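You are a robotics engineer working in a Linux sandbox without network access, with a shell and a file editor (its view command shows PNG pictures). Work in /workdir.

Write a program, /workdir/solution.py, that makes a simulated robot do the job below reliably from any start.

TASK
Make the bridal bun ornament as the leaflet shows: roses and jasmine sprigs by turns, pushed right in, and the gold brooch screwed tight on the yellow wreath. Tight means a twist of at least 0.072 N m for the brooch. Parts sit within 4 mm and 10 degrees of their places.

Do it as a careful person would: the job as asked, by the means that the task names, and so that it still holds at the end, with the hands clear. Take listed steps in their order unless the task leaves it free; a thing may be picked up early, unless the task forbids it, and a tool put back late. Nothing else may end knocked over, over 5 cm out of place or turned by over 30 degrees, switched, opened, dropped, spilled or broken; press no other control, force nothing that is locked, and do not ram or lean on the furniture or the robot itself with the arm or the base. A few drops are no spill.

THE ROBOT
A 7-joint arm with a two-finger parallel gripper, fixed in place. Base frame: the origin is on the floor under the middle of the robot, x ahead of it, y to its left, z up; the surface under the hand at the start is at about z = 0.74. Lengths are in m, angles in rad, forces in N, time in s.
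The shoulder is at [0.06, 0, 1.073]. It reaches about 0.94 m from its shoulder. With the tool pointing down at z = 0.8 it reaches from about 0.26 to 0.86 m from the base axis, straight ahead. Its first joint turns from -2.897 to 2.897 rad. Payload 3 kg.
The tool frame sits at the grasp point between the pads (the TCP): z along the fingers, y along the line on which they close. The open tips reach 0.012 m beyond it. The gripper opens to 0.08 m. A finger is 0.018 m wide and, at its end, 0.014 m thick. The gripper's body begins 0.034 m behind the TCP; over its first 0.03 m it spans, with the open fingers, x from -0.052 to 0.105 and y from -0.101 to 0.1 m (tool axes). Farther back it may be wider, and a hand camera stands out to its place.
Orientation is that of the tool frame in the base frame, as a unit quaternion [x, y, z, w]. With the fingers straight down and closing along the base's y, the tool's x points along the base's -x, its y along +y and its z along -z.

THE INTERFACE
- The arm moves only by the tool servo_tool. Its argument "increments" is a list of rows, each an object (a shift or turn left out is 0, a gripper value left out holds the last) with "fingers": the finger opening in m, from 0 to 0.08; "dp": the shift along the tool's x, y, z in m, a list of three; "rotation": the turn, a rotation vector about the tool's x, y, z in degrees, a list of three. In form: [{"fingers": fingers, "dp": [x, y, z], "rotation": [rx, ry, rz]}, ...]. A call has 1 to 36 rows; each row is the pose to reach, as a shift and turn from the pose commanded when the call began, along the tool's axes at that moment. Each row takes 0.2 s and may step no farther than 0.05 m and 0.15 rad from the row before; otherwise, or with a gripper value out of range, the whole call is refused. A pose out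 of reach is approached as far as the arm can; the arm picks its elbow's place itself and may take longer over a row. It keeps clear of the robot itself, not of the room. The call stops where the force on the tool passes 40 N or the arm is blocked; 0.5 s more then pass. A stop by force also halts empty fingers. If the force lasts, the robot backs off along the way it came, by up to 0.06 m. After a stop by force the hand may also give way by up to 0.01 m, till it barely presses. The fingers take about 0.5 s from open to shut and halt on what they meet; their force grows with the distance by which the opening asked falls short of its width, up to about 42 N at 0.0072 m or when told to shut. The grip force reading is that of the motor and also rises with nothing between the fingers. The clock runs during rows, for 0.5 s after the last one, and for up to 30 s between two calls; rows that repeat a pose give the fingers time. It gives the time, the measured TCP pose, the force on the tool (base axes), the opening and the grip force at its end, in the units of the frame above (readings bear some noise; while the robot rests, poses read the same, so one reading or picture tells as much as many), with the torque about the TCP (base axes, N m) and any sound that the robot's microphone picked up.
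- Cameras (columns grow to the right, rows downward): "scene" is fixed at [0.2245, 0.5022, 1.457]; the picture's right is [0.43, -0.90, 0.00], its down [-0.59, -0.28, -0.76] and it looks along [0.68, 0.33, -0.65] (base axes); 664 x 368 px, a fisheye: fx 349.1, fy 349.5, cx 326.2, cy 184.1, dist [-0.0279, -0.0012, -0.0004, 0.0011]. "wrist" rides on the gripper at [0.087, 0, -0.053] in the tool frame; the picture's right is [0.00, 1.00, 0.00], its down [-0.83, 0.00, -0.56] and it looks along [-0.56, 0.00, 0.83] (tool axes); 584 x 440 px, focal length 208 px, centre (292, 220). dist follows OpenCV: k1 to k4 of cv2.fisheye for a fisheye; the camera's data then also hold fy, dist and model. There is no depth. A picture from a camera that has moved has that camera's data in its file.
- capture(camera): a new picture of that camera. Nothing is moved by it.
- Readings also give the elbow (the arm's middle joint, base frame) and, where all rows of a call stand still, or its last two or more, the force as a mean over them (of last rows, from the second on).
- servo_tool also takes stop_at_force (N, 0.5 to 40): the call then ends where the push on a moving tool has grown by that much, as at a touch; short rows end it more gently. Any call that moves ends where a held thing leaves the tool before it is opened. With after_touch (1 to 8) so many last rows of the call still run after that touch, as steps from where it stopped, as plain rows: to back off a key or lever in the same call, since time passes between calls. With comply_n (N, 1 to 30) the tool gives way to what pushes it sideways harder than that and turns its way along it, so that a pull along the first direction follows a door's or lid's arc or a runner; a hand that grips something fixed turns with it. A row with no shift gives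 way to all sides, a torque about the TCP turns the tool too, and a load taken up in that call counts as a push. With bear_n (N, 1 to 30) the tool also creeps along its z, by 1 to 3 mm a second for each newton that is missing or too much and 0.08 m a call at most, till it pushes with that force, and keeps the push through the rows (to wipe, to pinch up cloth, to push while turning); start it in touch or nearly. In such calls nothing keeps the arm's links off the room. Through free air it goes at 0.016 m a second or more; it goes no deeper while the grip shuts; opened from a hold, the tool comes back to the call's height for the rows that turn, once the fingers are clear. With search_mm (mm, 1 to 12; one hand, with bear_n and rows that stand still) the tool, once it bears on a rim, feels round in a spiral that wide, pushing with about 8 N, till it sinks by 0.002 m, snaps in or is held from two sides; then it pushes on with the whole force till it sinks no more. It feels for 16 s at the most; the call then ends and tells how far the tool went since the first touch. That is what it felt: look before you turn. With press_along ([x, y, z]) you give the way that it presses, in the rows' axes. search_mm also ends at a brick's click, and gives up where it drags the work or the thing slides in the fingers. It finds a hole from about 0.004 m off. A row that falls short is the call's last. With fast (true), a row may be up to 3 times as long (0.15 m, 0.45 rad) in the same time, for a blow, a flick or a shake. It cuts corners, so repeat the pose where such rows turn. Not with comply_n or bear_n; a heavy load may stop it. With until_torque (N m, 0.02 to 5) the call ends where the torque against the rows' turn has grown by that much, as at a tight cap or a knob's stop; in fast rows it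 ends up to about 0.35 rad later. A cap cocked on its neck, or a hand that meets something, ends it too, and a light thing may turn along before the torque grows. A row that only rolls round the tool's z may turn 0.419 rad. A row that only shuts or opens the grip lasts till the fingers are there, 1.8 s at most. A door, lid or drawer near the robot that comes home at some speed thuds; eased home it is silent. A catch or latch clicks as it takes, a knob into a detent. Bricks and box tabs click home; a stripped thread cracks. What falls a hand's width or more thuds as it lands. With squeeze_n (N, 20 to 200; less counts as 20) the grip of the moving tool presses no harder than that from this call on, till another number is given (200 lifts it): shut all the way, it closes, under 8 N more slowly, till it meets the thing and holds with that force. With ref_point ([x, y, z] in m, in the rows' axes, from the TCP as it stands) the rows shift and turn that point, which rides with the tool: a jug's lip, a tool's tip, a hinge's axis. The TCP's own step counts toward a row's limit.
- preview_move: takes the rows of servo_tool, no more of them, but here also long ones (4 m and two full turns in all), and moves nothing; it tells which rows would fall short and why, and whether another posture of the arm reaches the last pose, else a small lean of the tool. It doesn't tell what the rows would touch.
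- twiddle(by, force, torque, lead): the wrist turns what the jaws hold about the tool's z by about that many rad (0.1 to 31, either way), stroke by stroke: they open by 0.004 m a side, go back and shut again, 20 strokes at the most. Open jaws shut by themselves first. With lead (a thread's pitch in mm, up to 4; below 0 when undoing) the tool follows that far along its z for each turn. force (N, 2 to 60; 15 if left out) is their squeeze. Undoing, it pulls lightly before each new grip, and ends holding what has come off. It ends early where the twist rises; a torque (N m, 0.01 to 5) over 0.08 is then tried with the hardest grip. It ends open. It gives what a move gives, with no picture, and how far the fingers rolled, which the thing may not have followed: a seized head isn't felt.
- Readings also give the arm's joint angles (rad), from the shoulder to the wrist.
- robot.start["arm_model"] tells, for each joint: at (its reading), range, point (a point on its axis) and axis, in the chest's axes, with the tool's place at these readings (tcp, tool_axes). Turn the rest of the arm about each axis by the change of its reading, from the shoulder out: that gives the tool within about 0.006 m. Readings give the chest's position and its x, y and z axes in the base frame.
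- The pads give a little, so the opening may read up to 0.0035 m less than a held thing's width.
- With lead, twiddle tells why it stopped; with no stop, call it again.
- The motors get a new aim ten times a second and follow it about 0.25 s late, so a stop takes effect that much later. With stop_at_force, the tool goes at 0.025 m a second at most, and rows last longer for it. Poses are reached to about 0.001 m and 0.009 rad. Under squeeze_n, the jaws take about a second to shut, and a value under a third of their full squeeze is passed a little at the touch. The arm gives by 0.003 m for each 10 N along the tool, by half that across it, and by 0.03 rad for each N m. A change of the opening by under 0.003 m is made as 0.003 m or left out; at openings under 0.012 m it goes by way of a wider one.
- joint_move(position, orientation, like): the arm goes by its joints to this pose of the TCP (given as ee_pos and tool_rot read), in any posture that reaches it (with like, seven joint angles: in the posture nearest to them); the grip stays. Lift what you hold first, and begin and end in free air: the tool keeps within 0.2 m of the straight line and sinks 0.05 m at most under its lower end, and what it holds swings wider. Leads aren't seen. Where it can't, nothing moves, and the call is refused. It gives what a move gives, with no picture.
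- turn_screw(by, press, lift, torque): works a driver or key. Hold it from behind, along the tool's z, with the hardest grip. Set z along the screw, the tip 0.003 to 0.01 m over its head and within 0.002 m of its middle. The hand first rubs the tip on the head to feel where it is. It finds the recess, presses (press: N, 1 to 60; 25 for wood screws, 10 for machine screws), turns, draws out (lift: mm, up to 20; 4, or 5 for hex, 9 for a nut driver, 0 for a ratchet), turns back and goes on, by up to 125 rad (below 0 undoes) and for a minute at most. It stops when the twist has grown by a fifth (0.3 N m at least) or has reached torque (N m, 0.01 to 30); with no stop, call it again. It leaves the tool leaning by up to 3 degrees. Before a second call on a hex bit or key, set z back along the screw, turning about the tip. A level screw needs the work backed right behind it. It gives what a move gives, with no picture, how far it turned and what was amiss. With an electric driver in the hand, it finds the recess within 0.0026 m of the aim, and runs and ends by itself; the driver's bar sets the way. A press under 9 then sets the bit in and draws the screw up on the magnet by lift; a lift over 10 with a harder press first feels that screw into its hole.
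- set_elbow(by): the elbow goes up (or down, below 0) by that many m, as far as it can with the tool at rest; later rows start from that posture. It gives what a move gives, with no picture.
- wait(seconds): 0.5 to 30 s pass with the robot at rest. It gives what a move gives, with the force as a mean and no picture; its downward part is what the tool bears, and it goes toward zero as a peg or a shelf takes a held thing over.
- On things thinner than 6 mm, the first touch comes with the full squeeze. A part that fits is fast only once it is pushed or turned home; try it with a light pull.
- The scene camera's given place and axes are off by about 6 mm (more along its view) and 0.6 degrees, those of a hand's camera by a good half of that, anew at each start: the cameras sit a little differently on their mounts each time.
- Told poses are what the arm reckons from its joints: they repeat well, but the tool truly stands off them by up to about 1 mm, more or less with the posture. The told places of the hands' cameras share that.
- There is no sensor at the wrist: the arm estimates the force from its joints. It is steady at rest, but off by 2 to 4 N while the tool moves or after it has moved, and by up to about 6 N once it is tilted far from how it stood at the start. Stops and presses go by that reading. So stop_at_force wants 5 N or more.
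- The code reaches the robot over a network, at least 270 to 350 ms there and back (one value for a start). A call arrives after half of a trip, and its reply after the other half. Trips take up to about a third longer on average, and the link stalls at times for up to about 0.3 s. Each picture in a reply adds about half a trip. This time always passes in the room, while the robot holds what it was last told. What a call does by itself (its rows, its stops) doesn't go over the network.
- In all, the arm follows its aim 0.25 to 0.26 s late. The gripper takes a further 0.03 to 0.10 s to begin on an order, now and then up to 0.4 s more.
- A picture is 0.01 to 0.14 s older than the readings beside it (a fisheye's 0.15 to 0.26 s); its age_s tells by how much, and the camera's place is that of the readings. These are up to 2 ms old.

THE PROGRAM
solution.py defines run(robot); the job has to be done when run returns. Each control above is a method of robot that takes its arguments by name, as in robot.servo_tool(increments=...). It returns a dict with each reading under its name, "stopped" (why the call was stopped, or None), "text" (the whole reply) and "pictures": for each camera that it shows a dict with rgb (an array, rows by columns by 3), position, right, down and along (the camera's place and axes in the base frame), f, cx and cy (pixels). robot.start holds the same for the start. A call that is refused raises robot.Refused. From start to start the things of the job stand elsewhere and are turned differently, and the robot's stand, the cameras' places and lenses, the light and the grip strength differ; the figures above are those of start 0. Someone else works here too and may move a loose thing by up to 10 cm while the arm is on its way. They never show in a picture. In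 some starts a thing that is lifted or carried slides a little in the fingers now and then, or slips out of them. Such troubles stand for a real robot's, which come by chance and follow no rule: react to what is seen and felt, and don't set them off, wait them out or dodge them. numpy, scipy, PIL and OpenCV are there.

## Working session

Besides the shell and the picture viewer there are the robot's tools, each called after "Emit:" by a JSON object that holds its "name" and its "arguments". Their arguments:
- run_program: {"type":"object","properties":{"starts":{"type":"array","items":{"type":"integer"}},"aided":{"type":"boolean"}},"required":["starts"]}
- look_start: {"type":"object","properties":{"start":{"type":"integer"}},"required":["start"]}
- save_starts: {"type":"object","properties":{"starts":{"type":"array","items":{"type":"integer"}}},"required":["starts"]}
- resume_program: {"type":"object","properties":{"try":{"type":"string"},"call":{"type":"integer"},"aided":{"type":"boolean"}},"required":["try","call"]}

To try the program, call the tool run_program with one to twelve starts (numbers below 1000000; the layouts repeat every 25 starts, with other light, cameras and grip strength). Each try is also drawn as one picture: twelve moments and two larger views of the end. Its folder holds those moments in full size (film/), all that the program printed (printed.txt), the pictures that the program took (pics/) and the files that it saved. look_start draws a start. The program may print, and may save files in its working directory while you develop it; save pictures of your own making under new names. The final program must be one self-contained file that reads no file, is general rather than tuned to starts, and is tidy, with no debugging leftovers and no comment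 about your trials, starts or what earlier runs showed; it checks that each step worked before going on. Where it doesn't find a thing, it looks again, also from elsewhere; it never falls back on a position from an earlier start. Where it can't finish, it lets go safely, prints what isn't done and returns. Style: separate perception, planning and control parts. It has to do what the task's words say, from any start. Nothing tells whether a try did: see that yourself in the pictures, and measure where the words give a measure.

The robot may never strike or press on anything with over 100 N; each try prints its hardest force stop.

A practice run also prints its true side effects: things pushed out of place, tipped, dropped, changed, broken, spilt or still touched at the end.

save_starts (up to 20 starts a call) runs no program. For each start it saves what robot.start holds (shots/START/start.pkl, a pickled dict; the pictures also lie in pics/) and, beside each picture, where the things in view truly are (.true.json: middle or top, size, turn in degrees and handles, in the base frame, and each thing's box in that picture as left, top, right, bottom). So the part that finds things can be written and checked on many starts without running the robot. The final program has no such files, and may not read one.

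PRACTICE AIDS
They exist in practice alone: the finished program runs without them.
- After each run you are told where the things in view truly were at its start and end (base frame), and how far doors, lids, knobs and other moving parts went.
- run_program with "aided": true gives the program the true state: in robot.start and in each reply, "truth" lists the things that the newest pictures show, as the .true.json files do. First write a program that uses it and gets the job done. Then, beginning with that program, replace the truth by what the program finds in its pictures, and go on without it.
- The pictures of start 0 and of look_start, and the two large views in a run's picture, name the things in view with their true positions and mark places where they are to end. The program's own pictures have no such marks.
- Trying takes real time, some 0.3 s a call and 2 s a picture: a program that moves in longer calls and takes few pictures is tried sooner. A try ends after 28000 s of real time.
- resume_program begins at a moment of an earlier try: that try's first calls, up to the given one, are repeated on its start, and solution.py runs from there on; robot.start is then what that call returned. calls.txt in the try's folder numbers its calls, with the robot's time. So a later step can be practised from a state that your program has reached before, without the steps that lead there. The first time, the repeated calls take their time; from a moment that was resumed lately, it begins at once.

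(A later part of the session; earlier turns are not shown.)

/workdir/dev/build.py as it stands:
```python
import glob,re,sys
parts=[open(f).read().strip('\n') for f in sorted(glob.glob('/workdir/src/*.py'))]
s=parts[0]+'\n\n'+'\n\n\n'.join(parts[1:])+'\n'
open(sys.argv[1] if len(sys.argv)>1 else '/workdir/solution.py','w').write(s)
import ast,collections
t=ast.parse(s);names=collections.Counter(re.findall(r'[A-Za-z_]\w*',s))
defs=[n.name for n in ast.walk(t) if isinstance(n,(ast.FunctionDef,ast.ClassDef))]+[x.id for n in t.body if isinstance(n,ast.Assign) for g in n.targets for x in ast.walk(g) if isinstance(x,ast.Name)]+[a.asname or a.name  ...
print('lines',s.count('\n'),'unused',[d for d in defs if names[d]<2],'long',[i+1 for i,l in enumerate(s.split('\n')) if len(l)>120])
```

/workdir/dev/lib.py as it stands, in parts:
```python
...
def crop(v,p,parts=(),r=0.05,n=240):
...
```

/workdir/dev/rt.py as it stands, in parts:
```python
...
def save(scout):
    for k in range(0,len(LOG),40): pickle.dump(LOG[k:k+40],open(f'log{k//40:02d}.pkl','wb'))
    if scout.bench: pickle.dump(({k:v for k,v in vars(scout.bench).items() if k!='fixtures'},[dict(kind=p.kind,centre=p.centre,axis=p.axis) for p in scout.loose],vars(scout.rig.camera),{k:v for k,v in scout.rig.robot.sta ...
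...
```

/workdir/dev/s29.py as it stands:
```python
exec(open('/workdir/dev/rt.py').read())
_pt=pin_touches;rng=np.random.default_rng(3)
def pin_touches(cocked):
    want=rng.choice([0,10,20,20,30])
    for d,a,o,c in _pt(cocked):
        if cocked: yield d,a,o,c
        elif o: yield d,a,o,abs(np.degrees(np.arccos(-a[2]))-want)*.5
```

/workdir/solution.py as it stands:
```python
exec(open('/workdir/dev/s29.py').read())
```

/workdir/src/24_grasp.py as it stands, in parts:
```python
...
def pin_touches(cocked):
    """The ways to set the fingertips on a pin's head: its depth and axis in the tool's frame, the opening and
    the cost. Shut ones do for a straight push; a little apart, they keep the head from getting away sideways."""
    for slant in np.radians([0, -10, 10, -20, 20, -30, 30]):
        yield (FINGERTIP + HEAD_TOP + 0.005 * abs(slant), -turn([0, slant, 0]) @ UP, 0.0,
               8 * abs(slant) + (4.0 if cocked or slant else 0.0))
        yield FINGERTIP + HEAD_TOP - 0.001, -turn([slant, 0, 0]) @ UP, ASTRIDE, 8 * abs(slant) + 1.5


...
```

```bash
cd /workdir; grep -n 'passed its limit' runs/068_start128/dbg.txt; grep -B14 -A22 'passed its limit' runs/068_start128/dbg.txt | cut -c1-200; cat src/03_const.py; sed -n 1,60p src/20_arm.py
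```

```text
273:  484.1 shut_on w24.7/0.2 F[-1,0,0]  stopped in row 1: the force on the tool passed its limit at 40 N (the readings are from af   
  463.9 feels_hold w25.3/0.1 F[-3,1,-1]     
  465.2 feels_hold w25.3/0.0 F[-3,1,-1]     
  view 57 check_hold
465s v58 SETBACK the rose is not in the fingers
  470.1 inspect w79.7/0.1 F[-2,1,-1] err [0.1,0.8,0.5] 0.4    
  view 58 inspect
  472.5 inspect w79.7/0.1 F[0,0,-1] err [-0.0,-0.4,-0.6] 0.4    
  view 59 inspect
  476.3 ready_fingers w36.6/0.1 F[0,0,-1]     
  478.1 take w36.6/0.1 F[-1,0,0] err [0.1,0.4,-0.2] 0.3    
478s v60 TAKE rose [-135,148,1] tilt 74 a-35k-57d11 c13.3 lean 29 TRUE err [2.2,0.1,-1.7] dtilt 2 (72)
  view 60 take
 glimpse 60 hover ok 1.00 0.90 d[-0.0,0.1,0.1] a-36k-57d50>a-35k-56d50 TRUE err [-0.3,-2.0,1.9] dtilt 2 (72)
  483.0 take w36.6/0.0 F[-2,0,1] err [-0.3,-0.4,0.0] 0.2    
  484.1 shut_on w24.7/0.2 F[-1,0,0]  stopped in row 1: the force on the tool passed its limit at 40 N (the readings are from af   
  485.9 shut_on w27.7/0.0 F[-2,0,-1]     
  487.2 feels_hold w27.7/0.1 F[-2,0,-1]     
  488.5 feels_hold w27.7/0.0 F[-2,0,-1]     
  489.8 feels_hold w27.7/0.0 F[-2,0,-1]     
  491.0 shut_on w36.7/0.0 F[-2,0,-1]     
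  496.8 shut_on w23.7/0.3 F[-1,0,-1]     
  498.1 feels_hold w23.7/0.7 F[-1,0,0]     
  500.2 take w23.7/0.1 F[-1,1,-2] err [0.0,-0.4,0.1] 0.3    
  501.5 feels_hold w23.7/0.2 F[-2,1,-2]     
  502.8 feels_hold w23.7/0.3 F[-1,1,-2]     
  504.1 feels_hold w23.7/0.3 F[-1,1,-2]     
  view 61 check_hold
  510.0 lay_down w23.7/0.0 F[-1,0,2] err [-0.2,0.1,1.2] 0.6    
510s v62 LAY_DOWN [275,-75,15] tilt 75 c0.3 lean 12 back 45
  514.0 lay_down w23.7/0.3 F[0,0,2] err [0.2,0.3,-0.4] 0.1    
  515.0 let_go w38.7/0.1 F[0,0,2]     
  517.0 let_go w38.7/0.0 F[0,0,0] err [0.0,-0.2,-0.3] 0.2    
  522.6 inspect w79.6/0.1 F[0,0,0] err [-0.5,0.2,0.5] 0.4    
  view 62 inspect
  524.9 inspect w79.6/0.1 F[-2,1,1] err [-0.5,0.2,-0.7] 0.2    
  view 63 inspect
  527.8 ready_fingers w36.7/0.0 F[-2,2,1]     
# =============================================================================
# The parts' measures (m). The board frame lies in the middle of the board's top face,
# x along the board and y away from the robot. A pin's places count along its axis from
# the middle of the head, towards the bloom.
# =============================================================================

TABLE_Z = 0.74
BOARD_HALF = np.array([0.32, 0.115])
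BOARD_THICK = 0.012

HOLDERS = np.array([(side * x, y, 0.026) for side in (-1, 1) for x, y in
                    ((0.135, -0.075), (0.135, 0.0), (0.135, 0.075), (0.2, -0.04), (0.2, 0.04))])
HOLDER_BORE = 0.0024
STANDS = np.array([(-0.275, 0.0, 0.008), (0.27, 0.0, 0.008)])

EYELET_RING, EYELET_HEIGHT, EYELET_RIM = 0.0448, 0.0567, 0.00575
EYELET_LEAN = np.radians(25.0)
PLATE_HEIGHT, PLATE_RADIUS, POST_HEIGHT = 0.063, 0.011, 0.082

LEAFLET_WIDTH, LEAFLET_LENGTH, LEAFLET_LEAN = 0.42, 0.282, np.radians(20.0)

HEAD_TOP, CALYX_FOOT, PIN_TIP = 0.01, -0.018, -0.042
PIN_KINDS, SEATED_HEIGHT = ("rose", "jasmine"), 0.018

# The seats of each kind, in the leaflet's order: the eyelets by their numbers, then the post.
SEATS = {"rose": (0, 2, 4, 6, 8), "jasmine": (1, 3, 5, 7, 9), "wreath": ("wreath",), "brooch": ("brooch",)}
SEATED_TOPS = {"wreath": 0.075, "brooch": 0.092}

# The convex pieces of each kind of pin: their tint and outline as (place, radius).
STALK = (("stalk", ((PIN_TIP, 0.0005), (-0.04, 0.0013), (-0.037, 0.002), (CALYX_FOOT, 0.002))),
         ("stalk", ((CALYX_FOOT, 0.005), (-0.013, 0.0056))),
         ("stalk", ((-0.013, 0.0056), (-0.009, 0.0072))))
OUTLINES = {
    "rose": STALK + (("red", ((-0.009, 0.007), (-0.0065, 0.01), (-0.003, 0.0122),
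                              (0.005, 0.0135), (0.008, 0.0103), (HEAD_TOP, 0.0068))),),
    "jasmine": STALK + (("white", ((-0.0055, 0.0078), (-0.0038, 0.0108), (0.0005, 0.013),
                                   (0.003, 0.0118), (0.0085, 0.0066), (0.0102, 0.0015))),),
}

# Rings of balls that fill each kind of part: (place, the ring's radius, the balls' radius, count).
PIN_BULK = ((0.0, 0.0038, 0.0102, 6), (-0.014, 0.0, 0.0065, 1), (-0.022, 0.0, 0.003, 1),
            (-0.028, 0.0, 0.003, 1), (-0.034, 0.0, 0.003, 1), (-0.04, 0.0, 0.002, 1))
BULK = {"rose": PIN_BULK, "jasmine": PIN_BULK,
        "wreath": ((-0.008, 0.023, 0.0065, 16), (-0.008, 0.013, 0.005, 10), (-0.005, 0.004, 0.006, 6)),
        "brooch": ((-0.009, 0.007, 0.0105, 8),)}

# The wreath's and the brooch's face as rings of colour: (weight, tint, inner and outer radius),
# and the round edges on the wreath's top: (radius, colour weights that make the inside the brighter).
FACES = {"wreath": ((1.5, "yellow", 0.018, 0.026), (-1.5, "yellow", 0.0, 0.012),
                    (0.5, "white", 0.004, 0.009)),
         "brooch": ((0.8, "red", 0.0, 0.006), (0.9, "white", 0.009, 0.014))}
WREATH_EDGES = ((0.009, (0.3, 0.3, 0.3)), (0.0033, (-0.3, -0.3, -0.3)))

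# Their skins, for when they lie anyhow: the outline as (place, radius) from the middle of the top round
# to the middle of the underside, with the tint up to each point. The wreath's two sides are alike.
SKINS = {"wreath": ((0.0, 0.009, "white"), (-0.001, 0.017, "green"), (0.0, 0.022, "yellow"),
                    (-0.002, 0.0275, "yellow"), (-0.0095, 0.0275, "yellow"), (-0.0115, 0.022, "yellow"),
                    (-0.0105, 0.017, "yellow"), (-0.0115, 0.009, "green"), (-0.0115, 0.0, "white")),
         "brooch": ((0.001, 0.004, "red"), (0.0, 0.008, "red"), (0.0, 0.0125, "white"), (-0.0035, 0.015, "white"),
                    (-0.008, 0.0155, "gold"), (-0.013, 0.0155, "gold"), (-0.017, 0.0155, "gold"),
                    (-0.017, 0.012, "gold"), (-0.017, 0.007, "gold"), (-0.017, 0.0, "gold"))}

# The height of the brooch's middle as it lies on its face, on its side and on its back.
BROOCH_RESTS = (0.009, 0.0158, 0.0085)
# =============================================================================
# Planning
# =============================================================================

FAR, ROUTE_ROOM, CRUISE_Z, STRAIGHT_ELBOW = 0.04, 0.014, 1.1, 0.47
STATE_SCALE = np.array([1.0, 1.0, 1.0, 0.15, 0.15, 0.15, 0.0])
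CLEAR_SIGHT = np.radians(20.0)
HOVER, PICK_ROOM, ASTRIDE = 0.045, (0.0005, 0.004), 0.012
GENTLER, FIRMER = (0.002, 0.001), (0.0, -0.0005, -0.002)
RETRY_COST, REGRIP_COST, GOOD_COST = 2.0, 3.0, 5.5
ROLLS, FINE_ROLLS = np.radians(np.arange(0, 360, 10)), np.radians(np.arange(0, 360, 5))
SLANTS = np.radians([*range(-170, 181, 10), 35, 45, 55])

# The bounds of a makeshift grip: the tool's yaw, its pitch and its cant, and where the part's middle
# lies across and along the fingers.
MAKESHIFT_BOUNDS = {kind: np.array([(-4.0, -0.8, -0.38, -offset, 0.004), (4.0, 1.0, 0.38, offset, 0.017)])
                    for kind, offset in {"rose": 0.005, "jasmine": 0.005, "wreath": 0.013, "brooch": 0.008}.items()}

# A nudge begins so far behind a part and goes so far before it touches. Its bounds:
# the tool's yaw, its pitch and its cant, and where the fingertip is beside and over the part's middle.
NUDGE_STANDOFF, NUDGE_SLACK = 0.0175, 0.009
NUDGE_BOUNDS = np.array([(-4.0, -0.8, -0.45, -0.005, -0.007), (4.0, 0.8, 0.45, 0.005, 0.003)])

# Where the camera stops to survey the bench, in the board's frame: (target, eye, yaw in degrees).
FRONT_STOPS = [((x, -0.03, 0), (0.9 * x, -0.14, 0.25), 90) for x in (0.28, -0.28)]
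BUN_STOPS = [((0, 0, 0.03), eye, yaw) for eye, yaw in (
    ((-0.02, -0.01, 0.22), 20), ((0, -0.14, 0.2), 90), ((0.07, -0.02, 0.22), 175),
    ((0.02, 0.03, 0.24), 265))]
BACK_STOPS = [((x, 0.01, 0), (x, 0.04, 0.27), 255) for x in (-0.24, 0.26)]
SURVEY_STOPS = [FRONT_STOPS[0], ((0, -0.03, 0), (0, -0.14, 0.25), 90), FRONT_STOPS[1],
                BACK_STOPS[0], BUN_STOPS[3], BACK_STOPS[1]]
WIDER_STOPS = [((x, y, 0), (0.9 * x, y - 0.06, 0.22), yaw) for x, y, yaw in (
    (0.44, 0.08, 200), (0.44, -0.08, 150), (0.14, -0.1, 120), (-0.14, -0.1, 120), (-0.42, -0.08, 130),
    (-0.38, 0.08, 140), (-0.12, 0.1, 230), (0.12, 0.1, 230))]


@dataclass(frozen=True)
class Handling:
    """How a kind of part is handled. Where there is a choice, each option ends with its cost."""
    width: float      # between the fingers
    pinch: float      # the opening that holds it without harm
    depths: tuple     # of its centre between the fingers
    trusted: float    # the depth of its middle beyond which a grip is unsure
    waist: float      # the place on its axis about which a grip is slanted
    openings: tuple   # of the fingers before they grip
    layings: tuple    # how far its axis may rise (degrees) as it is laid down, and its height then
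    hover: float      # the height over its seat from which it goes straight in
    engaged: float    # the height under which the seat guides it
    probe: float      # the height at which that is checked
    shortfalls: tuple  # how far short of its seat it is let go
    release: float    # the opening that lets it go there
    room: tuple       # the least and the ample room for the hand there


PIN_HANDLING = Handling(
    width=0.027, pinch=0.0235, depths=((0.004, 0.0), (0.0065, 0.25), (0.009, 1.2)), trusted=0.011, waist=0.0,
    openings=((0.037, 0.0), (0.032, 0.5)),
    layings=((0, 0.015, 0.1), (15, 0.0155, 0.0), (-10, 0.0155, 0.3), (-20, 0.0155, 1.5), (30, 0.023, 1.0),
             (50, 0.034, 3.0), (-48, 0.015, 4.0), (-90, 0.012, 6.0)),
    hover=0.045, engaged=0.0233, probe=0.0165, shortfalls=((0.003, 0.0), (0.008, 0.5), (0.012, 1.2)),
```

```bash
cd /workdir; sed -i 's/yield FINGERTIP + HEAD_TOP - 0.001, -turn(\[slant/yield FINGERTIP + HEAD_TOP - 0.002, -turn([slant/' src/24_grasp.py; grep -n 'HEAD_TOP - 0.002' src/24_grasp.py; python dev/build.py; wc solution.py; python -m pyflakes solution.py 2>&1 | head; grep -n 'open(\|pickle\|truth\|print(' solution.py; sed -n 1,20p solution.py; awk 'length>120' solution.py | wc -l
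```

```text
331:        yield FINGERTIP + HEAD_TOP - 0.002, -turn([slant, 0, 0]) @ UP, ASTRIDE, 8 * abs(slant) + 1.5
lines 2579 unused [] long []
  2579  15706 129286 solution.py
python3.13: No module named pyflakes
547:    def is_open(self, points, inset=-0.01):
649:    foreign = (shown("wood") < 0.3) & seen.any(0) & ~on_board & bench.is_open(grid)
698:        plain = (bench.is_open(ground, 0.003) & view.shows(ground)
774:            if self.bench.is_open(point) and all(norm((point - other)[:2]) > 0.016 for _, other in kept):
1702:                and bench.is_open(part.middle + length * way, 0.045)):
2558:                print(f"Trying again: {setback}.")
2573:        print(f"Not done: {', '.join(undone)}." if undone else "The ornament is finished.")
"""Makes the bridal bun ornament: five roses and five jasmine sprigs by turns in the
bun's eyelets, then the wreath on the post, then the brooch screwed down on it.

The file has four parts: geometry, perception (wrist camera only), planning and control.
"""
from contextlib import suppress
from dataclasses import dataclass, field, replace
from functools import cached_property, lru_cache, partial
from itertools import product

import cv2
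import numpy as np
from scipy import ndimage
from scipy.optimize import least_squares
from scipy.spatial import KDTree
from scipy.spatial.distance import cdist
from scipy.spatial.transform import Rotation

# =============================================================================
# The parts' measures (m). The board frame lies in the middle of the board's top face,
0
```

```bash
cd /workdir; cp solution.py sol_v3.py
```

```text
(no output)
```

Emit:
{"name": "run_program", "arguments": {"starts": [150,151,152,153,154,155,156,157,158,159,160,161]}}

```text
start 150: the program ran to its end; ended at 1601 s after 641 calls; force stops 0; side effects: none; picture: runs/069_start150/film.png
truly, at the start (base frame, m): rose pin middle [0.274, 0.438, 0.766], turned -33.0 degrees; jasmine sprig middle [0.467, 0.449, 0.78], turned -5.0 degrees; rose pin middle [0.142, 0.662, 0.765], turned -47.0 degrees; jasmine sprig middle [0.334, 0.783, 0.749], turned 102.0 degrees; rose pin middle [0.098, 0.724, 0.757], turned -12.0 degrees; jasmine sprig middle [0.28, 0.787, 0.765], turned -144.0 degrees; rose pin middle [0.527, 0.3, 0.765], turned -171.0 degrees; jasmine sprig middle [0.398, 0.413, 0.778], turned -86.0 degrees; rose pin middle [0.23, 0.828, 0.765], turned 6.0 degrees; jasmine sprig middle [0.471, 0.32, 0.765], turned -56.0 degrees; crown wreath middle [0.177, 0.739, 0.768], turned -45.0 degrees; brooch middle [0.563, 0.354, 0.771], turned 135.0 degrees; bun pad middle [0.379, 0.552, 0.793], turned -45.0 degrees; bun board middle [0.372, 0.544, 0.759], turned -45.0 degrees
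truly, at the end (base frame, m): rose pin middle [0.356, 0.514, 0.81], turned 118.0 degrees; jasmine sprig middle [0.424, 0.545, 0.81], turned 5.0 degrees; rose pin middle [0.374, 0.6, 0.81], turned 15.0 degrees; jasmine sprig middle [0.348, 0.589, 0.811], turned 116.0 degrees; rose pin middle [0.41, 0.52, 0.81], turned -11.0 degrees; jasmine sprig middle [0.384, 0.508, 0.811], turned -82.0 degrees; rose pin middle [0.421, 0.574, 0.81], turned 109.0 degrees; jasmine sprig middle [0.337, 0.536, 0.81], turned -63.0 degrees; rose pin middle [0.333, 0.564, 0.81], turned -94.0 degrees; jasmine sprig middle [0.402, 0.594, 0.81], turned 85.0 degrees; crown wreath middle [0.379, 0.555, 0.821], turned -118.0 degrees; brooch middle [0.379, 0.554, 0.836], turned -84.0 degrees; bun pad middle [0.379, 0.554, 0.793], turned -48.0 degrees; bun board middle [0.372, 0.545, 0.759], turned -45.0 degrees; bun ornament leaflet middle [0.559, 0.745, 0.873], turned -44.0 degrees
Trying again: the jasmine has slid in the fingers.
Trying again: the jasmine is not in the fingers.
The ornament is finished.

start 151: the program ran to its end; ended at 1338 s after 536 calls; force stops 0; side effects: none; picture: runs/069_start151/film.png
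truly, at the start (base frame, m): rose pin middle [0.725, 0.285, 0.753], turned 166.0 degrees; jasmine sprig middle [0.475, 0.407, 0.765], turned 52.0 degrees; rose pin middle [0.327, 0.72, 0.778], turned -44.0 degrees; jasmine sprig middle [0.511, 0.662, 0.766], turned 54.0 degrees; rose pin middle [0.275, 0.433, 0.766], turned 154.0 degrees; jasmine sprig middle [0.297, 0.725, 0.765], turned -54.0 degrees; rose pin middle [0.416, 0.322, 0.756], turned -95.0 degrees; jasmine sprig middle [0.355, 0.344, 0.749], turned -171.0 degrees; rose pin middle [0.342, 0.39, 0.749], turned 79.0 degrees; jasmine sprig middle [0.507, 0.306, 0.765], turned -161.0 degrees; crown wreath middle [0.213, 0.704, 0.768], turned -45.0 degrees; brooch middle [0.598, 0.318, 0.771], turned 135.0 degrees
truly, at the end (base frame, m): rose pin middle [0.41, 0.561, 0.81], turned -66.0 degrees; jasmine sprig middle [0.437, 0.553, 0.81], turned 53.0 degrees; rose pin middle [0.456, 0.533, 0.81], turned -138.0 degrees; jasmine sprig middle [0.416, 0.469, 0.81], turned 154.0 degrees; rose pin middle [0.443, 0.479, 0.81], turned 43.0 degrees; jasmine sprig middle [0.37, 0.498, 0.81], turned 29.0 degrees; rose pin middle [0.368, 0.526, 0.81], turned 38.0 degrees; jasmine sprig middle [0.383, 0.551, 0.811], turned 150.0 degrees; rose pin middle [0.388, 0.475, 0.81], turned -31.0 degrees; jasmine sprig middle [0.457, 0.504, 0.811], turned -177.0 degrees; crown wreath middle [0.412, 0.515, 0.821], turned -99.0 degrees; brooch middle [0.413, 0.515, 0.836], turned -164.0 degrees; bun pad middle [0.413, 0.515, 0.793], turned -50.0 degrees; bun board middle [0.407, 0.509, 0.759], turned -45.0 degrees; bun ornament leaflet middle [0.603, 0.736, 0.873], turned -55.0 degrees
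The ornament is finished.

start 152: the program ran to its end; ended at 1372 s after 566 calls; force stops 0; side effects: none; picture: runs/069_start152/film.png
truly, at the start (base frame, m): rose pin middle [0.653, 0.366, 0.756], turned 10.0 degrees; jasmine sprig middle [0.548, 0.437, 0.765], turned 124.0 degrees; rose pin middle [0.293, 0.436, 0.749], turned 49.0 degrees; jasmine sprig middle [0.402, 0.747, 0.765], turned -37.0 degrees; rose pin middle [0.367, 0.694, 0.765], turned -140.0 degrees; jasmine sprig middle [0.308, 0.717, 0.765], turned -16.0 degrees; rose pin middle [0.405, 0.321, 0.753], turned 28.0 degrees; jasmine sprig middle [0.4, 0.406, 0.766], turned 83.0 degrees; rose pin middle [0.458, 0.688, 0.765], turned -131.0 degrees; jasmine sprig middle [0.51, 0.366, 0.765], turned -125.0 degrees; crown wreath middle [0.213, 0.774, 0.768], turned -45.0 degrees; brooch middle [0.598, 0.389, 0.771], turned 135.0 degrees; bun pad middle [0.414, 0.587, 0.793], turned -45.0 degrees; bun board middle [0.407, 0.58, 0.759], turned -45.0 degrees
truly, at the end (base frame, m): rose pin middle [0.447, 0.552, 0.81], turned -62.0 degrees; jasmine sprig middle [0.461, 0.576, 0.81], turned 143.0 degrees; rose pin middle [0.458, 0.605, 0.81], turned 117.0 degrees; jasmine sprig middle [0.385, 0.621, 0.81], turned 116.0 degrees; rose pin middle [0.411, 0.633, 0.81], turned -175.0 degrees; jasmine sprig middle [0.42, 0.54, 0.811], turned -111.0 degrees; rose pin middle [0.392, 0.546, 0.81], turned 149.0 degrees; jasmine sprig middle [0.373, 0.568, 0.81], turned 61.0 degrees; rose pin middle [0.37, 0.596, 0.81], turned -102.0 degrees; jasmine sprig middle [0.44, 0.627, 0.812], turned 97.0 degrees; crown wreath middle [0.416, 0.586, 0.821], turned -138.0 degrees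; brooch middle [0.416, 0.587, 0.836], turned -41.0 degrees; bun pad middle [0.416, 0.587, 0.793], turned -48.0 degrees; bun board middle [0.407, 0.58, 0.759], turned -45.0 degrees; bun ornament leaflet middle [0.595, 0.789, 0.873], turned -51.0 degrees
Trying again: the rose is not in the fingers.
The ornament is finished.

start 153: the program ran to its end; ended at 1403 s after 598 calls; force stops 0; side effects: none; picture: runs/069_start153/film.png
truly, at the start (base frame, m): rose pin middle [0.324, 0.452, 0.753], turned -65.0 degrees; jasmine sprig middle [0.467, 0.52, 0.78], turned -5.0 degrees; rose pin middle [0.371, 0.825, 0.753], turned 84.0 degrees; jasmine sprig middle [0.318, 0.732, 0.765], turned 122.0 degrees; rose pin middle [0.271, 0.572, 0.765], turned -160.0 degrees; jasmine sprig middle [0.304, 0.82, 0.765], turned -37.0 degrees; rose pin middle [0.508, 0.362, 0.765], turned 48.0 degrees; jasmine sprig middle [0.391, 0.439, 0.757], turned -97.0 degrees; rose pin middle [0.506, 0.651, 0.756], turned 44.0 degrees; jasmine sprig middle [0.446, 0.379, 0.765], turned 151.0 degrees; crown wreath middle [0.177, 0.81, 0.768], turned -45.0 degrees; brooch middle [0.563, 0.424, 0.771], turned 135.0 degrees; bun pad middle [0.379, 0.622, 0.793], turned -45.0 degrees; bun board middle [0.372, 0.615, 0.759], turned -45.0 degrees
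truly, at the end (base frame, m): rose pin middle [0.42, 0.641, 0.81], turned 85.0 degrees; jasmine sprig middle [0.347, 0.659, 0.81], turned 23.0 degrees; rose pin middle [0.407, 0.588, 0.81], turned -171.0 degrees; jasmine sprig middle [0.381, 0.578, 0.81], turned -101.0 degrees; rose pin middle [0.353, 0.584, 0.81], turned -63.0 degrees; jasmine sprig middle [0.334, 0.606, 0.81], turned -2.0 degrees; rose pin middle [0.373, 0.67, 0.81], turned -175.0 degrees; jasmine sprig middle [0.422, 0.612, 0.81], turned -91.0 degrees; rose pin middle [0.332, 0.635, 0.81], turned 44.0 degrees; jasmine sprig middle [0.402, 0.663, 0.811], turned 115.0 degrees; crown wreath middle [0.378, 0.624, 0.821], turned -139.0 degrees; brooch middle [0.377, 0.624, 0.836], turned -166.0 degrees; bun pad middle [0.377, 0.624, 0.793], turned -50.0 degrees; bun board middle [0.372, 0.615, 0.759], turned -45.0 degrees; bun ornament leaflet middle [0.6, 0.811, 0.873], turned -35.0 degrees
Trying again: the rose does not go in.
Trying again: the rose is not where it was.
The ornament is finished.

start 154: the program ran to its end; ended at 1364 s after 585 calls; force stops 0; side effects: none; picture: runs/069_start154/film.png
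truly, at the start (base frame, m): rose pin middle [0.579, 0.29, 0.765], turned -174.0 degrees; jasmine sprig middle [0.523, 0.411, 0.765], turned 149.0 degrees; rose pin middle [0.359, 0.483, 0.765], turned -105.0 degrees; jasmine sprig middle [0.425, 0.694, 0.765], turned 156.0 degrees; rose pin middle [0.155, 0.803, 0.764], turned 176.0 degrees; jasmine sprig middle [0.364, 0.782, 0.757], turned 154.0 degrees; rose pin middle [0.688, 0.386, 0.765], turned -138.0 degrees; jasmine sprig middle [0.544, 0.366, 0.765], turned -118.0 degrees; rose pin middle [0.419, 0.347, 0.749], turned 2.0 degrees; jasmine sprig middle [0.441, 0.311, 0.766], turned 112.0 degrees; crown wreath middle [0.248, 0.739, 0.768], turned -45.0 degrees; brooch middle [0.634, 0.354, 0.771], turned 135.0 degrees
truly, at the end (base frame, m): rose pin middle [0.407, 0.566, 0.81], turned -76.0 degrees; jasmine sprig middle [0.424, 0.588, 0.811], turned 143.0 degrees; rose pin middle [0.451, 0.598, 0.81], turned -176.0 degrees; jasmine sprig middle [0.478, 0.588, 0.81], turned -132.0 degrees; rose pin middle [0.478, 0.514, 0.81], turned 165.0 degrees; jasmine sprig middle [0.45, 0.505, 0.81], turned 107.0 degrees; rose pin middle [0.423, 0.514, 0.81], turned -68.0 degrees; jasmine sprig middle [0.494, 0.537, 0.81], turned -180.0 degrees; rose pin middle [0.495, 0.566, 0.81], turned 125.0 degrees; jasmine sprig middle [0.407, 0.538, 0.81], turned 153.0 degrees; crown wreath middle [0.451, 0.551, 0.821], turned -159.0 degrees; brooch middle [0.451, 0.551, 0.836], turned 120.0 degrees; bun pad middle [0.451, 0.551, 0.793], turned -54.0 degrees; bun board middle [0.443, 0.545, 0.759], turned -45.0 degrees; bun ornament leaflet middle [0.651, 0.717, 0.873], turned -47.0 degrees
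Trying again: the jasmine is not in the fingers.
Trying again: the jasmine is not where it was.
Trying again: the wreath is not in the fingers.
The ornament is finished.

start 155: the program ran to its end; ended at 1424 s after 574 calls; force stops 0; side effects: none; picture: runs/069_start155/film.png
truly, at the start (base frame, m): rose pin middle [0.406, 0.742, 0.749], turned 67.0 degrees; jasmine sprig middle [0.518, 0.404, 0.765], turned 167.0 degrees; rose pin middle [0.01, 0.742, 0.764], turned 158.0 degrees; jasmine sprig middle [0.439, 0.669, 0.749], turned -47.0 degrees; rose pin middle [0.15, 0.491, 0.764], turned 16.0 degrees; jasmine sprig middle [0.309, 0.846, 0.749], turned 171.0 degrees; rose pin middle [0.505, 0.277, 0.765], turned -15.0 degrees; jasmine sprig middle [0.429, 0.277, 0.766], turned -80.0 degrees; rose pin middle [0.095, 0.643, 0.764], turned 132.0 degrees; jasmine sprig middle [0.454, 0.315, 0.765], turned 142.0 degrees; crown wreath middle [0.177, 0.739, 0.768], turned -45.0 degrees; brooch middle [0.563, 0.354, 0.771], turned 135.0 degrees
truly, at the end (base frame, m): rose pin middle [0.407, 0.516, 0.81], turned -135.0 degrees; jasmine sprig middle [0.422, 0.54, 0.811], turned -175.0 degrees; rose pin middle [0.42, 0.569, 0.81], turned 9.0 degrees; jasmine sprig middle [0.402, 0.591, 0.81], turned -33.0 degrees; rose pin middle [0.332, 0.562, 0.81], turned 104.0 degrees; jasmine sprig middle [0.38, 0.505, 0.811], turned 115.0 degrees; rose pin middle [0.353, 0.512, 0.81], turned -101.0 degrees; jasmine sprig middle [0.347, 0.587, 0.81], turned 147.0 degrees; rose pin middle [0.374, 0.598, 0.81], turned 14.0 degrees; jasmine sprig middle [0.335, 0.534, 0.81], turned 29.0 degrees; crown wreath middle [0.378, 0.552, 0.821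], turned -119.0 degrees; brooch middle [0.377, 0.551, 0.836], turned 166.0 degrees; bun pad middle [0.377, 0.551, 0.793], turned -50.0 degrees; bun board middle [0.372, 0.545, 0.759], turned -45.0 degrees; bun ornament leaflet middle [0.569, 0.766, 0.873], turned -40.0 degrees
Trying again: the jasmine is not in the fingers.
The ornament is finished.

start 156: the program ran to its end; ended at 1341 s after 529 calls; force stops 0; side effects: none; picture: runs/069_start156/film.png
truly, at the start (base frame, m): rose pin middle [0.712, 0.378, 0.765], turned -141.0 degrees; jasmine sprig middle [0.503, 0.457, 0.765], turned -94.0 degrees; rose pin middle [0.304, 0.477, 0.764], turned -75.0 degrees; jasmine sprig middle [0.392, 0.731, 0.765], turned -120.0 degrees; rose pin middle [0.223, 0.661, 0.765], turned -48.0 degrees; jasmine sprig middle [0.318, 0.725, 0.765], turned -36.0 degrees; rose pin middle [0.302, 0.612, 0.765], turned 91.0 degrees; jasmine sprig middle [0.437, 0.327, 0.766], turned -55.0 degrees; rose pin middle [0.369, 0.449, 0.756], turned -131.0 degrees; jasmine sprig middle [0.556, 0.298, 0.765], turned -144.0 degrees; crown wreath middle [0.248, 0.739, 0.768], turned -45.0 degrees; brooch middle [0.634, 0.354, 0.771], turned 135.0 degrees
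truly, at the end (base frame, m): rose pin middle [0.428, 0.511, 0.81], turned -30.0 degrees; jasmine sprig middle [0.455, 0.506, 0.811], turned -68.0 degrees; rose pin middle [0.445, 0.598, 0.81], turned 3.0 degrees; jasmine sprig middle [0.496, 0.542, 0.81], turned -170.0 degrees; rose pin middle [0.405, 0.561, 0.81], turned -101.0 degrees; jasmine sprig middle [0.408, 0.533, 0.811], turned -2.0 degrees; rose pin middle [0.482, 0.517, 0.81], turned 47.0 degrees; jasmine sprig middle [0.419, 0.586, 0.811], turned 133.0 degrees; rose pin middle [0.493, 0.571, 0.81], turned -171.0 degrees; jasmine sprig middle [0.474, 0.591, 0.81], turned 87.0 degrees; crown wreath middle [0.451, 0.552, 0.821], turned 155.0 degrees; brooch middle [0.451, 0.551, 0.836], turned -176.0 degrees; bun pad middle [0.451, 0.551, 0.793], turned -48.0 degrees; bun board middle [0.443, 0.545, 0.759], turned -45.0 degrees; bun ornament leaflet middle [0.653, 0.73, 0.873], turned -37.0 degrees
The ornament is finished.

start 157: the program ran to its end; ended at 1570 s after 640 calls; force stops 0; side effects: none; picture: runs/069_start157/film.png
truly, at the start (base frame, m): rose pin middle [0.291, 0.429, 0.762], turned -45.0 degrees; jasmine sprig middle [0.503, 0.414, 0.78], turned -5.0 degrees; rose pin middle [0.321, 0.4, 0.764], turned 9.0 degrees; jasmine sprig middle [0.367, 0.744, 0.766], turned 76.0 degrees; rose pin middle [0.412, 0.307, 0.749], turned -109.0 degrees; jasmine sprig middle [0.32, 0.737, 0.765], turned 23.0 degrees; rose pin middle [0.699, 0.23, 0.766], turned -164.0 degrees; jasmine sprig middle [0.445, 0.34, 0.765], turned 78.0 degrees; rose pin middle [0.08, 0.735, 0.749], turned -145.0 degrees; jasmine sprig middle [0.443, 0.274, 0.752], turned 31.0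 degrees; crown wreath middle [0.213, 0.704, 0.768], turned -45.0 degrees; brooch middle [0.598, 0.318, 0.771], turned 135.0 degrees
truly, at the end (base frame, m): rose pin middle [0.405, 0.561, 0.81], turned -64.0 degrees; jasmine sprig middle [0.457, 0.508, 0.81], turned 3.0 degrees; rose pin middle [0.391, 0.474, 0.81], turned 83.0 degrees; jasmine sprig middle [0.38, 0.549, 0.81], turned -175.0 degrees; rose pin middle [0.444, 0.483, 0.81], turned -143.0 degrees; jasmine sprig middle [0.419, 0.47, 0.811], turned -61.0 degrees; rose pin middle [0.366, 0.523, 0.81], turned -137.0 degrees; jasmine sprig middle [0.371, 0.495, 0.811], turned 35.0 degrees; rose pin middle [0.453, 0.536, 0.81], turned -117.0 degrees; jasmine sprig middle [0.433, 0.556, 0.81], turned 149.0 degrees; crown wreath middle [0.412, 0.515, 0.821], turned -116.0 degrees; brooch middle [0.412, 0.515, 0.836], turned 180.0 degrees; bun pad middle [0.412, 0.515, 0.793], turned -45.0 degrees; bun board middle [0.408, 0.509, 0.759], turned -45.0 degrees; bun ornament leaflet middle [0.615, 0.716, 0.873], turned -39.0 degrees
Trying again: the rose is not where it was.
Trying again: the arm was held up on its way.
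Trying again: the jasmine is not where it was.
Trying again: the wreath is not in the fingers.
Trying again: the wreath is not in the fingers.
The ornament is finished.

start 158: the program ran to its end; ended at 1581 s after 642 calls; force stops 0; side effects: none; picture: runs/069_start158/film.png
truly, at the start (base frame, m): rose pin middle [0.551, 0.302, 0.765], turned 70.0 degrees; jasmine sprig middle [0.487, 0.443, 0.765], turned 21.0 degrees; rose pin middle [0.476, 0.737, 0.753], turned 172.0 degrees; jasmine sprig middle [0.411, 0.814, 0.749], turned 111.0 degrees; rose pin middle [0.167, 0.573, 0.764], turned 112.0 degrees; jasmine sprig middle [0.285, 0.793, 0.765], turned -12.0 degrees; rose pin middle [0.279, 0.684, 0.765], turned -156.0 degrees; jasmine sprig middle [0.448, 0.345, 0.764], turned -57.0 degrees; rose pin middle [0.343, 0.674, 0.765], turned -170.0 degrees; jasmine sprig middle [0.496, 0.349, 0.761], turned -97.0 degrees; crown wreath middle [0.213, 0.774, 0.768], turned -45.0 degrees; brooch middle [0.598, 0.389, 0.771], turned 135.0 degrees
truly, at the end (base frame, m): rose pin middle [0.454, 0.606, 0.81], turned 119.0 degrees; jasmine sprig middle [0.457, 0.577, 0.811], turned 162.0 degrees; rose pin middle [0.389, 0.545, 0.81], turned 119.0 degrees; jasmine sprig middle [0.381, 0.619, 0.811], turned -154.0 degrees; rose pin middle [0.366, 0.594, 0.81], turned -112.0 degrees; jasmine sprig middle [0.37, 0.566, 0.811], turned -1.0 degrees; rose pin middle [0.444, 0.552, 0.81], turned 82.0 degrees; jasmine sprig middle [0.434, 0.626, 0.811], turned -57.0 degrees; rose pin middle [0.406, 0.632, 0.81], turned -167.0 degrees; jasmine sprig middle [0.417, 0.54, 0.81], turned -63.0 degrees; crown wreath middle [0.412, 0.586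, 0.821], turned -23.0 degrees; brooch middle [0.412, 0.586, 0.836], turned -43.0 degrees; bun pad middle [0.412, 0.586, 0.793], turned -47.0 degrees; bun board middle [0.407, 0.58, 0.759], turned -45.0 degrees; bun ornament leaflet middle [0.595, 0.785, 0.873], turned -51.0 degrees
Trying again: the rose is not where it was.
Trying again: the wreath is not in the fingers.
Trying again: the wreath is not in the fingers.
The ornament is finished.

start 159: the program ran to its end; ended at 1466 s after 598 calls; force stops 0; side effects: none; picture: runs/069_start159/film.png
truly, at the start (base frame, m): rose pin middle [0.553, 0.16, 0.765], turned -123.0 degrees; jasmine sprig middle [0.495, 0.386, 0.765], turned -138.0 degrees; rose pin middle [0.161, 0.692, 0.764], turned -11.0 degrees; jasmine sprig middle [0.411, 0.679, 0.749], turned -97.0 degrees; rose pin middle [0.17, 0.469, 0.766], turned -129.0 degrees; jasmine sprig middle [0.294, 0.608, 0.78], turned 155.0 degrees; rose pin middle [0.449, 0.301, 0.78], turned -158.0 degrees; jasmine sprig middle [0.376, 0.265, 0.749], turned -149.0 degrees; rose pin middle [0.374, 0.621, 0.765], turned 161.0 degrees; jasmine sprig middle [0.521, 0.228, 0.765], turned 164.0 degrees; crown wreath middle [0.213, 0.633, 0.768], turned -45.0 degrees; brooch middle [0.598, 0.247, 0.771], turned 135.0 degrees; bun pad middle [0.414, 0.445, 0.793], turned -45.0 degrees; bun board middle [0.407, 0.438, 0.759], turned -45.0 degrees
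truly, at the end (base frame, m): rose pin middle [0.367, 0.454, 0.81], turned -65.0 degrees; jasmine sprig middle [0.417, 0.398, 0.81], turned -68.0 degrees; rose pin middle [0.455, 0.463, 0.81], turned -70.0 degrees; jasmine sprig middle [0.458, 0.434, 0.81], turned -146.0 degrees; rose pin middle [0.443, 0.409, 0.81], turned -62.0 degrees; jasmine sprig middle [0.436, 0.483, 0.811], turned -138.0 degrees; rose pin middle [0.389, 0.404, 0.81], turned 32.0 degrees; jasmine sprig middle [0.37, 0.426, 0.81], turned 84.0 degrees; rose pin middle [0.408, 0.49, 0.81], turned -27.0 degrees; jasmine sprig middle [0.382, 0.479, 0.811], turned -27.0 degrees; crown wreath middle [0.412, 0.444, 0.821], turned -25.0 degrees; brooch middle [0.413, 0.444, 0.836], turned 153.0 degrees; bun pad middle [0.413, 0.444, 0.793], turned -49.0 degrees; bun board middle [0.407, 0.439, 0.759], turned -45.0 degrees; bun ornament leaflet middle [0.588, 0.66, 0.873], turned -48.0 degrees
The ornament is finished.

start 160: the program ran to its end; ended at 1558 s after 645 calls; force stops 0; side effects: none; picture: runs/069_start160/film.png
truly, at the start (base frame, m): rose pin middle [0.389, 0.378, 0.765], turned -154.0 degrees; jasmine sprig middle [0.434, 0.441, 0.765], turned 156.0 degrees; rose pin middle [0.194, 0.554, 0.765], turned -176.0 degrees; jasmine sprig middle [0.288, 0.688, 0.765], turned 178.0 degrees; rose pin middle [0.316, 0.417, 0.766], turned -48.0 degrees; jasmine sprig middle [0.275, 0.781, 0.765], turned -41.0 degrees; rose pin middle [0.385, 0.68, 0.765], turned 152.0 degrees; jasmine sprig middle [0.435, 0.344, 0.765], turned 80.0 degrees; rose pin middle [0.119, 0.811, 0.753], turned 93.0 degrees; jasmine sprig middle [0.499, 0.345, 0.765], turned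 46.0 degrees; crown wreath middle [0.177, 0.739, 0.768], turned -45.0 degrees; brooch middle [0.563, 0.354, 0.771], turned 135.0 degrees; bun pad middle [0.379, 0.552, 0.793], turned -45.0 degrees; bun board middle [0.372, 0.544, 0.759], turned -45.0 degrees; bun ornament leaflet middle [0.575, 0.739, 0.873], turned -38.0 degrees
truly, at the end (base frame, m): rose pin middle [0.357, 0.508, 0.81], turned -34.0 degrees; jasmine sprig middle [0.402, 0.588, 0.81], turned -105.0 degrees; rose pin middle [0.334, 0.557, 0.81], turned -133.0 degrees; jasmine sprig middle [0.425, 0.539, 0.81], turned -175.0 degrees; rose pin middle [0.374, 0.594, 0.81], turned -167.0 degrees; jasmine sprig middle [0.348, 0.582, 0.81], turned -31.0 degrees; rose pin middle [0.422, 0.568, 0.81], turned -130.0 degrees; jasmine sprig middle [0.384, 0.502, 0.81], turned -100.0 degrees; rose pin middle [0.411, 0.514, 0.81], turned 106.0 degrees; jasmine sprig middle [0.337, 0.529, 0.81], turned -17.0 degrees; crown wreath middle [0.38, 0.548, 0.821], turned -47.0 degrees; brooch middle [0.379, 0.548, 0.836], turned 155.0 degrees; bun pad middle [0.379, 0.548, 0.793], turned -47.0 degrees; bun board middle [0.372, 0.545, 0.759], turned -45.0 degrees; bun ornament leaflet middle [0.575, 0.739, 0.873], turned -38.0 degrees
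Trying again: the rose has moved.
Trying again: the rose is not where it was.
Trying again: the jasmine has slid in the fingers.
Trying again: the jasmine is not in the fingers.
The ornament is finished.

start 161: the program ran to its end; ended at 1326 s after 527 calls; force stops 0; side effects: none; picture: runs/069_start161/film.png
truly, at the start (base frame, m): rose pin middle [0.588, 0.392, 0.765], turned 141.0 degrees; jasmine sprig middle [0.467, 0.449, 0.78], turned -5.0 degrees; rose pin middle [0.151, 0.626, 0.765], turned 115.0 degrees; jasmine sprig middle [0.282, 0.662, 0.765], turned -94.0 degrees; rose pin middle [0.23, 0.798, 0.765], turned -7.0 degrees; jasmine sprig middle [0.318, 0.749, 0.778], turned -68.0 degrees; rose pin middle [0.434, 0.658, 0.754], turned 87.0 degrees; jasmine sprig middle [0.414, 0.396, 0.78], turned -125.0 degrees; rose pin middle [0.25, 0.46, 0.749], turned 175.0 degrees; jasmine sprig middle [0.413, 0.344, 0.757], turned -27.0 degrees; crown wreath middle [0.177, 0.739, 0.768], turned -45.0 degrees; brooch middle [0.563, 0.354, 0.771], turned 135.0 degrees; bun pad middle [0.379, 0.552, 0.793], turned -45.0 degrees; bun board middle [0.372, 0.544, 0.759], turned -45.0 degrees
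truly, at the end (base frame, m): rose pin middle [0.332, 0.56, 0.81], turned -66.0 degrees; jasmine sprig middle [0.348, 0.584, 0.811], turned -28.0 degrees; rose pin middle [0.373, 0.595, 0.81], turned -163.0 degrees; jasmine sprig middle [0.381, 0.503, 0.81], turned -69.0 degrees; rose pin middle [0.407, 0.514, 0.81], turned 44.0 degrees; jasmine sprig middle [0.335, 0.531, 0.81], turned 60.0 degrees; rose pin middle [0.42, 0.567, 0.81], turned 61.0 degrees; jasmine sprig middle [0.422, 0.538, 0.81], turned -99.0 degrees; rose pin middle [0.353, 0.509, 0.81], turned -31.0 degrees; jasmine sprig middle [0.402, 0.588, 0.811], turned -166.0 degrees; crown wreath middle [0.377, 0.55, 0.821], turned -119.0 degrees; brooch middle [0.377, 0.549, 0.836], turned -162.0 degrees; bun pad middle [0.377, 0.549, 0.793], turned -49.0 degrees; bun board middle [0.372, 0.545, 0.759], turned -45.0 degrees; bun ornament leaflet middle [0.533, 0.744, 0.873], turned -45.0 degrees
Trying again: the rose is not in the fingers.
The ornament is finished.
```

```bash
cd /workdir; ls runs/069_start157; head -c 600 runs/069_start157/calls.txt; echo; grep -n -i 'stop\|block\|short' runs/069_start157/calls.txt | cut -c1-220 | head -60
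```

```text
calls.txt
film
film.png
pics
printed.txt
solution.py
1 0.2 s capture
2 3.4 s servo_tool
3 3.7 s capture
4 6.1 s servo_tool
5 6.4 s capture
6 10.2 s servo_tool
7 10.5 s capture
8 13.9 s servo_tool
9 14.2 s capture
10 18.0 s servo_tool
11 18.3 s capture
12 22.5 s servo_tool
13 22.8 s capture
14 27.0 s servo_tool
15 27.3 s capture
16 30.1 s servo_tool
17 30.5 s capture
18 32.1 s set_elbow
19 35.7 s servo_tool
20 36.0 s capture
21 57.4 s servo_tool
22 57.7 s capture
23 59.7 s servo_tool
24 60.0 s capture
25 64.9 s servo_tool
26 66.5 s servo_tool
27 66.8 s capture
28 71.6 s servo_tool
29 72.9 s servo_tool
30 74.7 s wait
31 76.0 s wait
32 77.3 s wait
```

View /workdir/runs/069_start157/film.png

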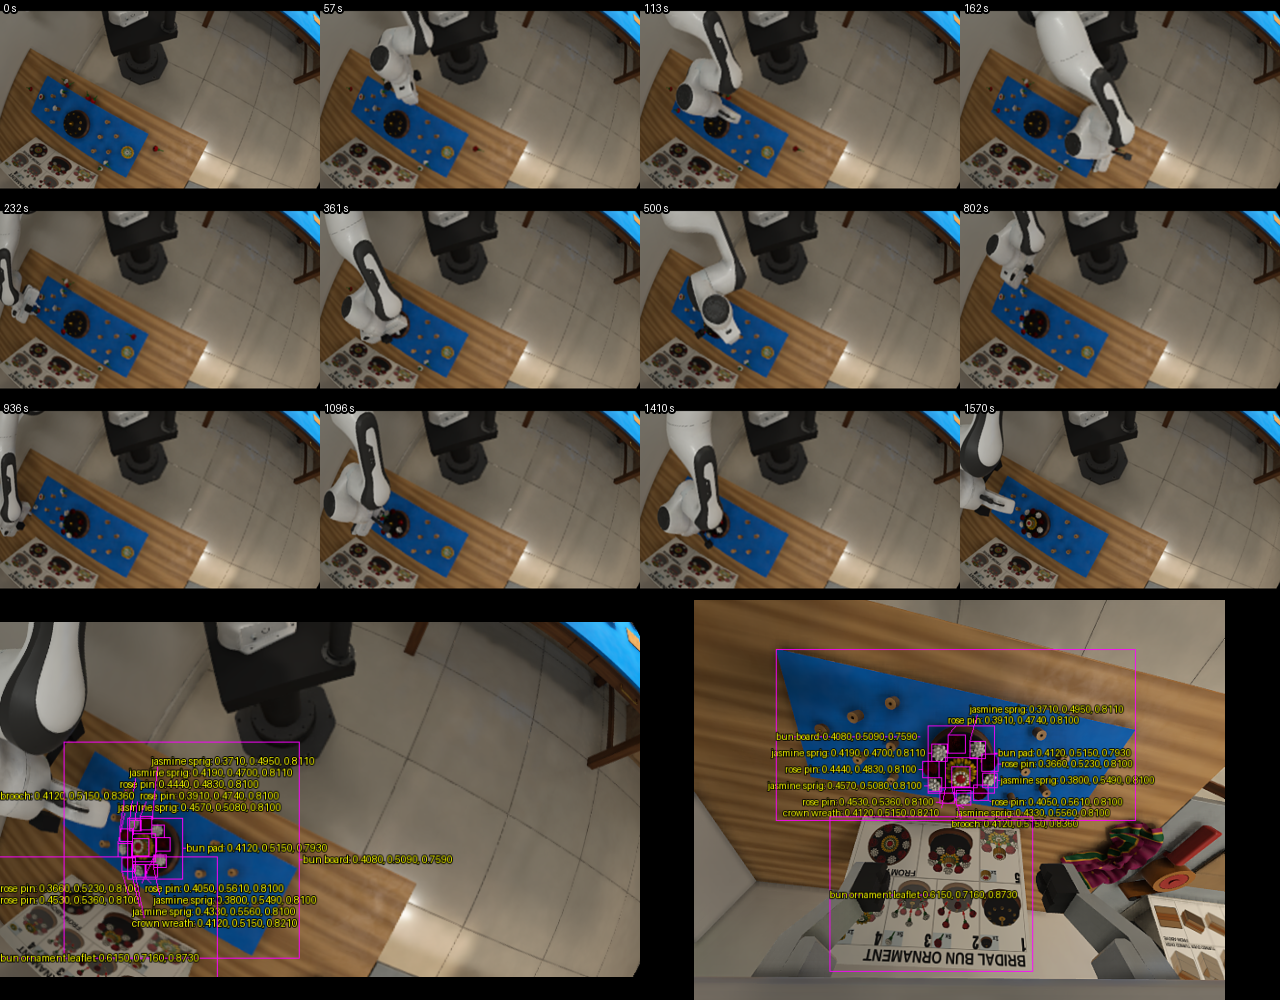

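```bash
cd /workdir; ls runs/069_start157/pics | tail -8; cat > dev/w22.py <<'E'
import sys,glob,json
from PIL import Image, ImageDraw
run=sys.argv[1]
dirs=sorted(glob.glob(f'runs/{run}_start*'))
W=Image.new('RGB',(4*400,3*400))
for k,d in enumerate(dirs):
    ps=sorted(glob.glob(d+'/pics/*wrist.png'))
    im=Image.open(ps[-2]).convert('RGB').crop((292-130,220-130,292+130,220+130)).resize((400,400),Image.LANCZOS)
    im=im.point(lambda v:int(255*(v/255)**0.7))
    ImageDraw.Draw(im).text((4,4),d[-3:],fill=(255,255,0))
    W.paste(im,((k%4)*400,(k//4)*400))
W.save(f'/tmp/end_{run}.png')
E
python dev/w22.py 069
```

```text
642_wrist.json
642_wrist.png
695_wrist.json
695_wrist.png
697_wrist.json
697_wrist.png
700_wrist.json
700_wrist.png
```

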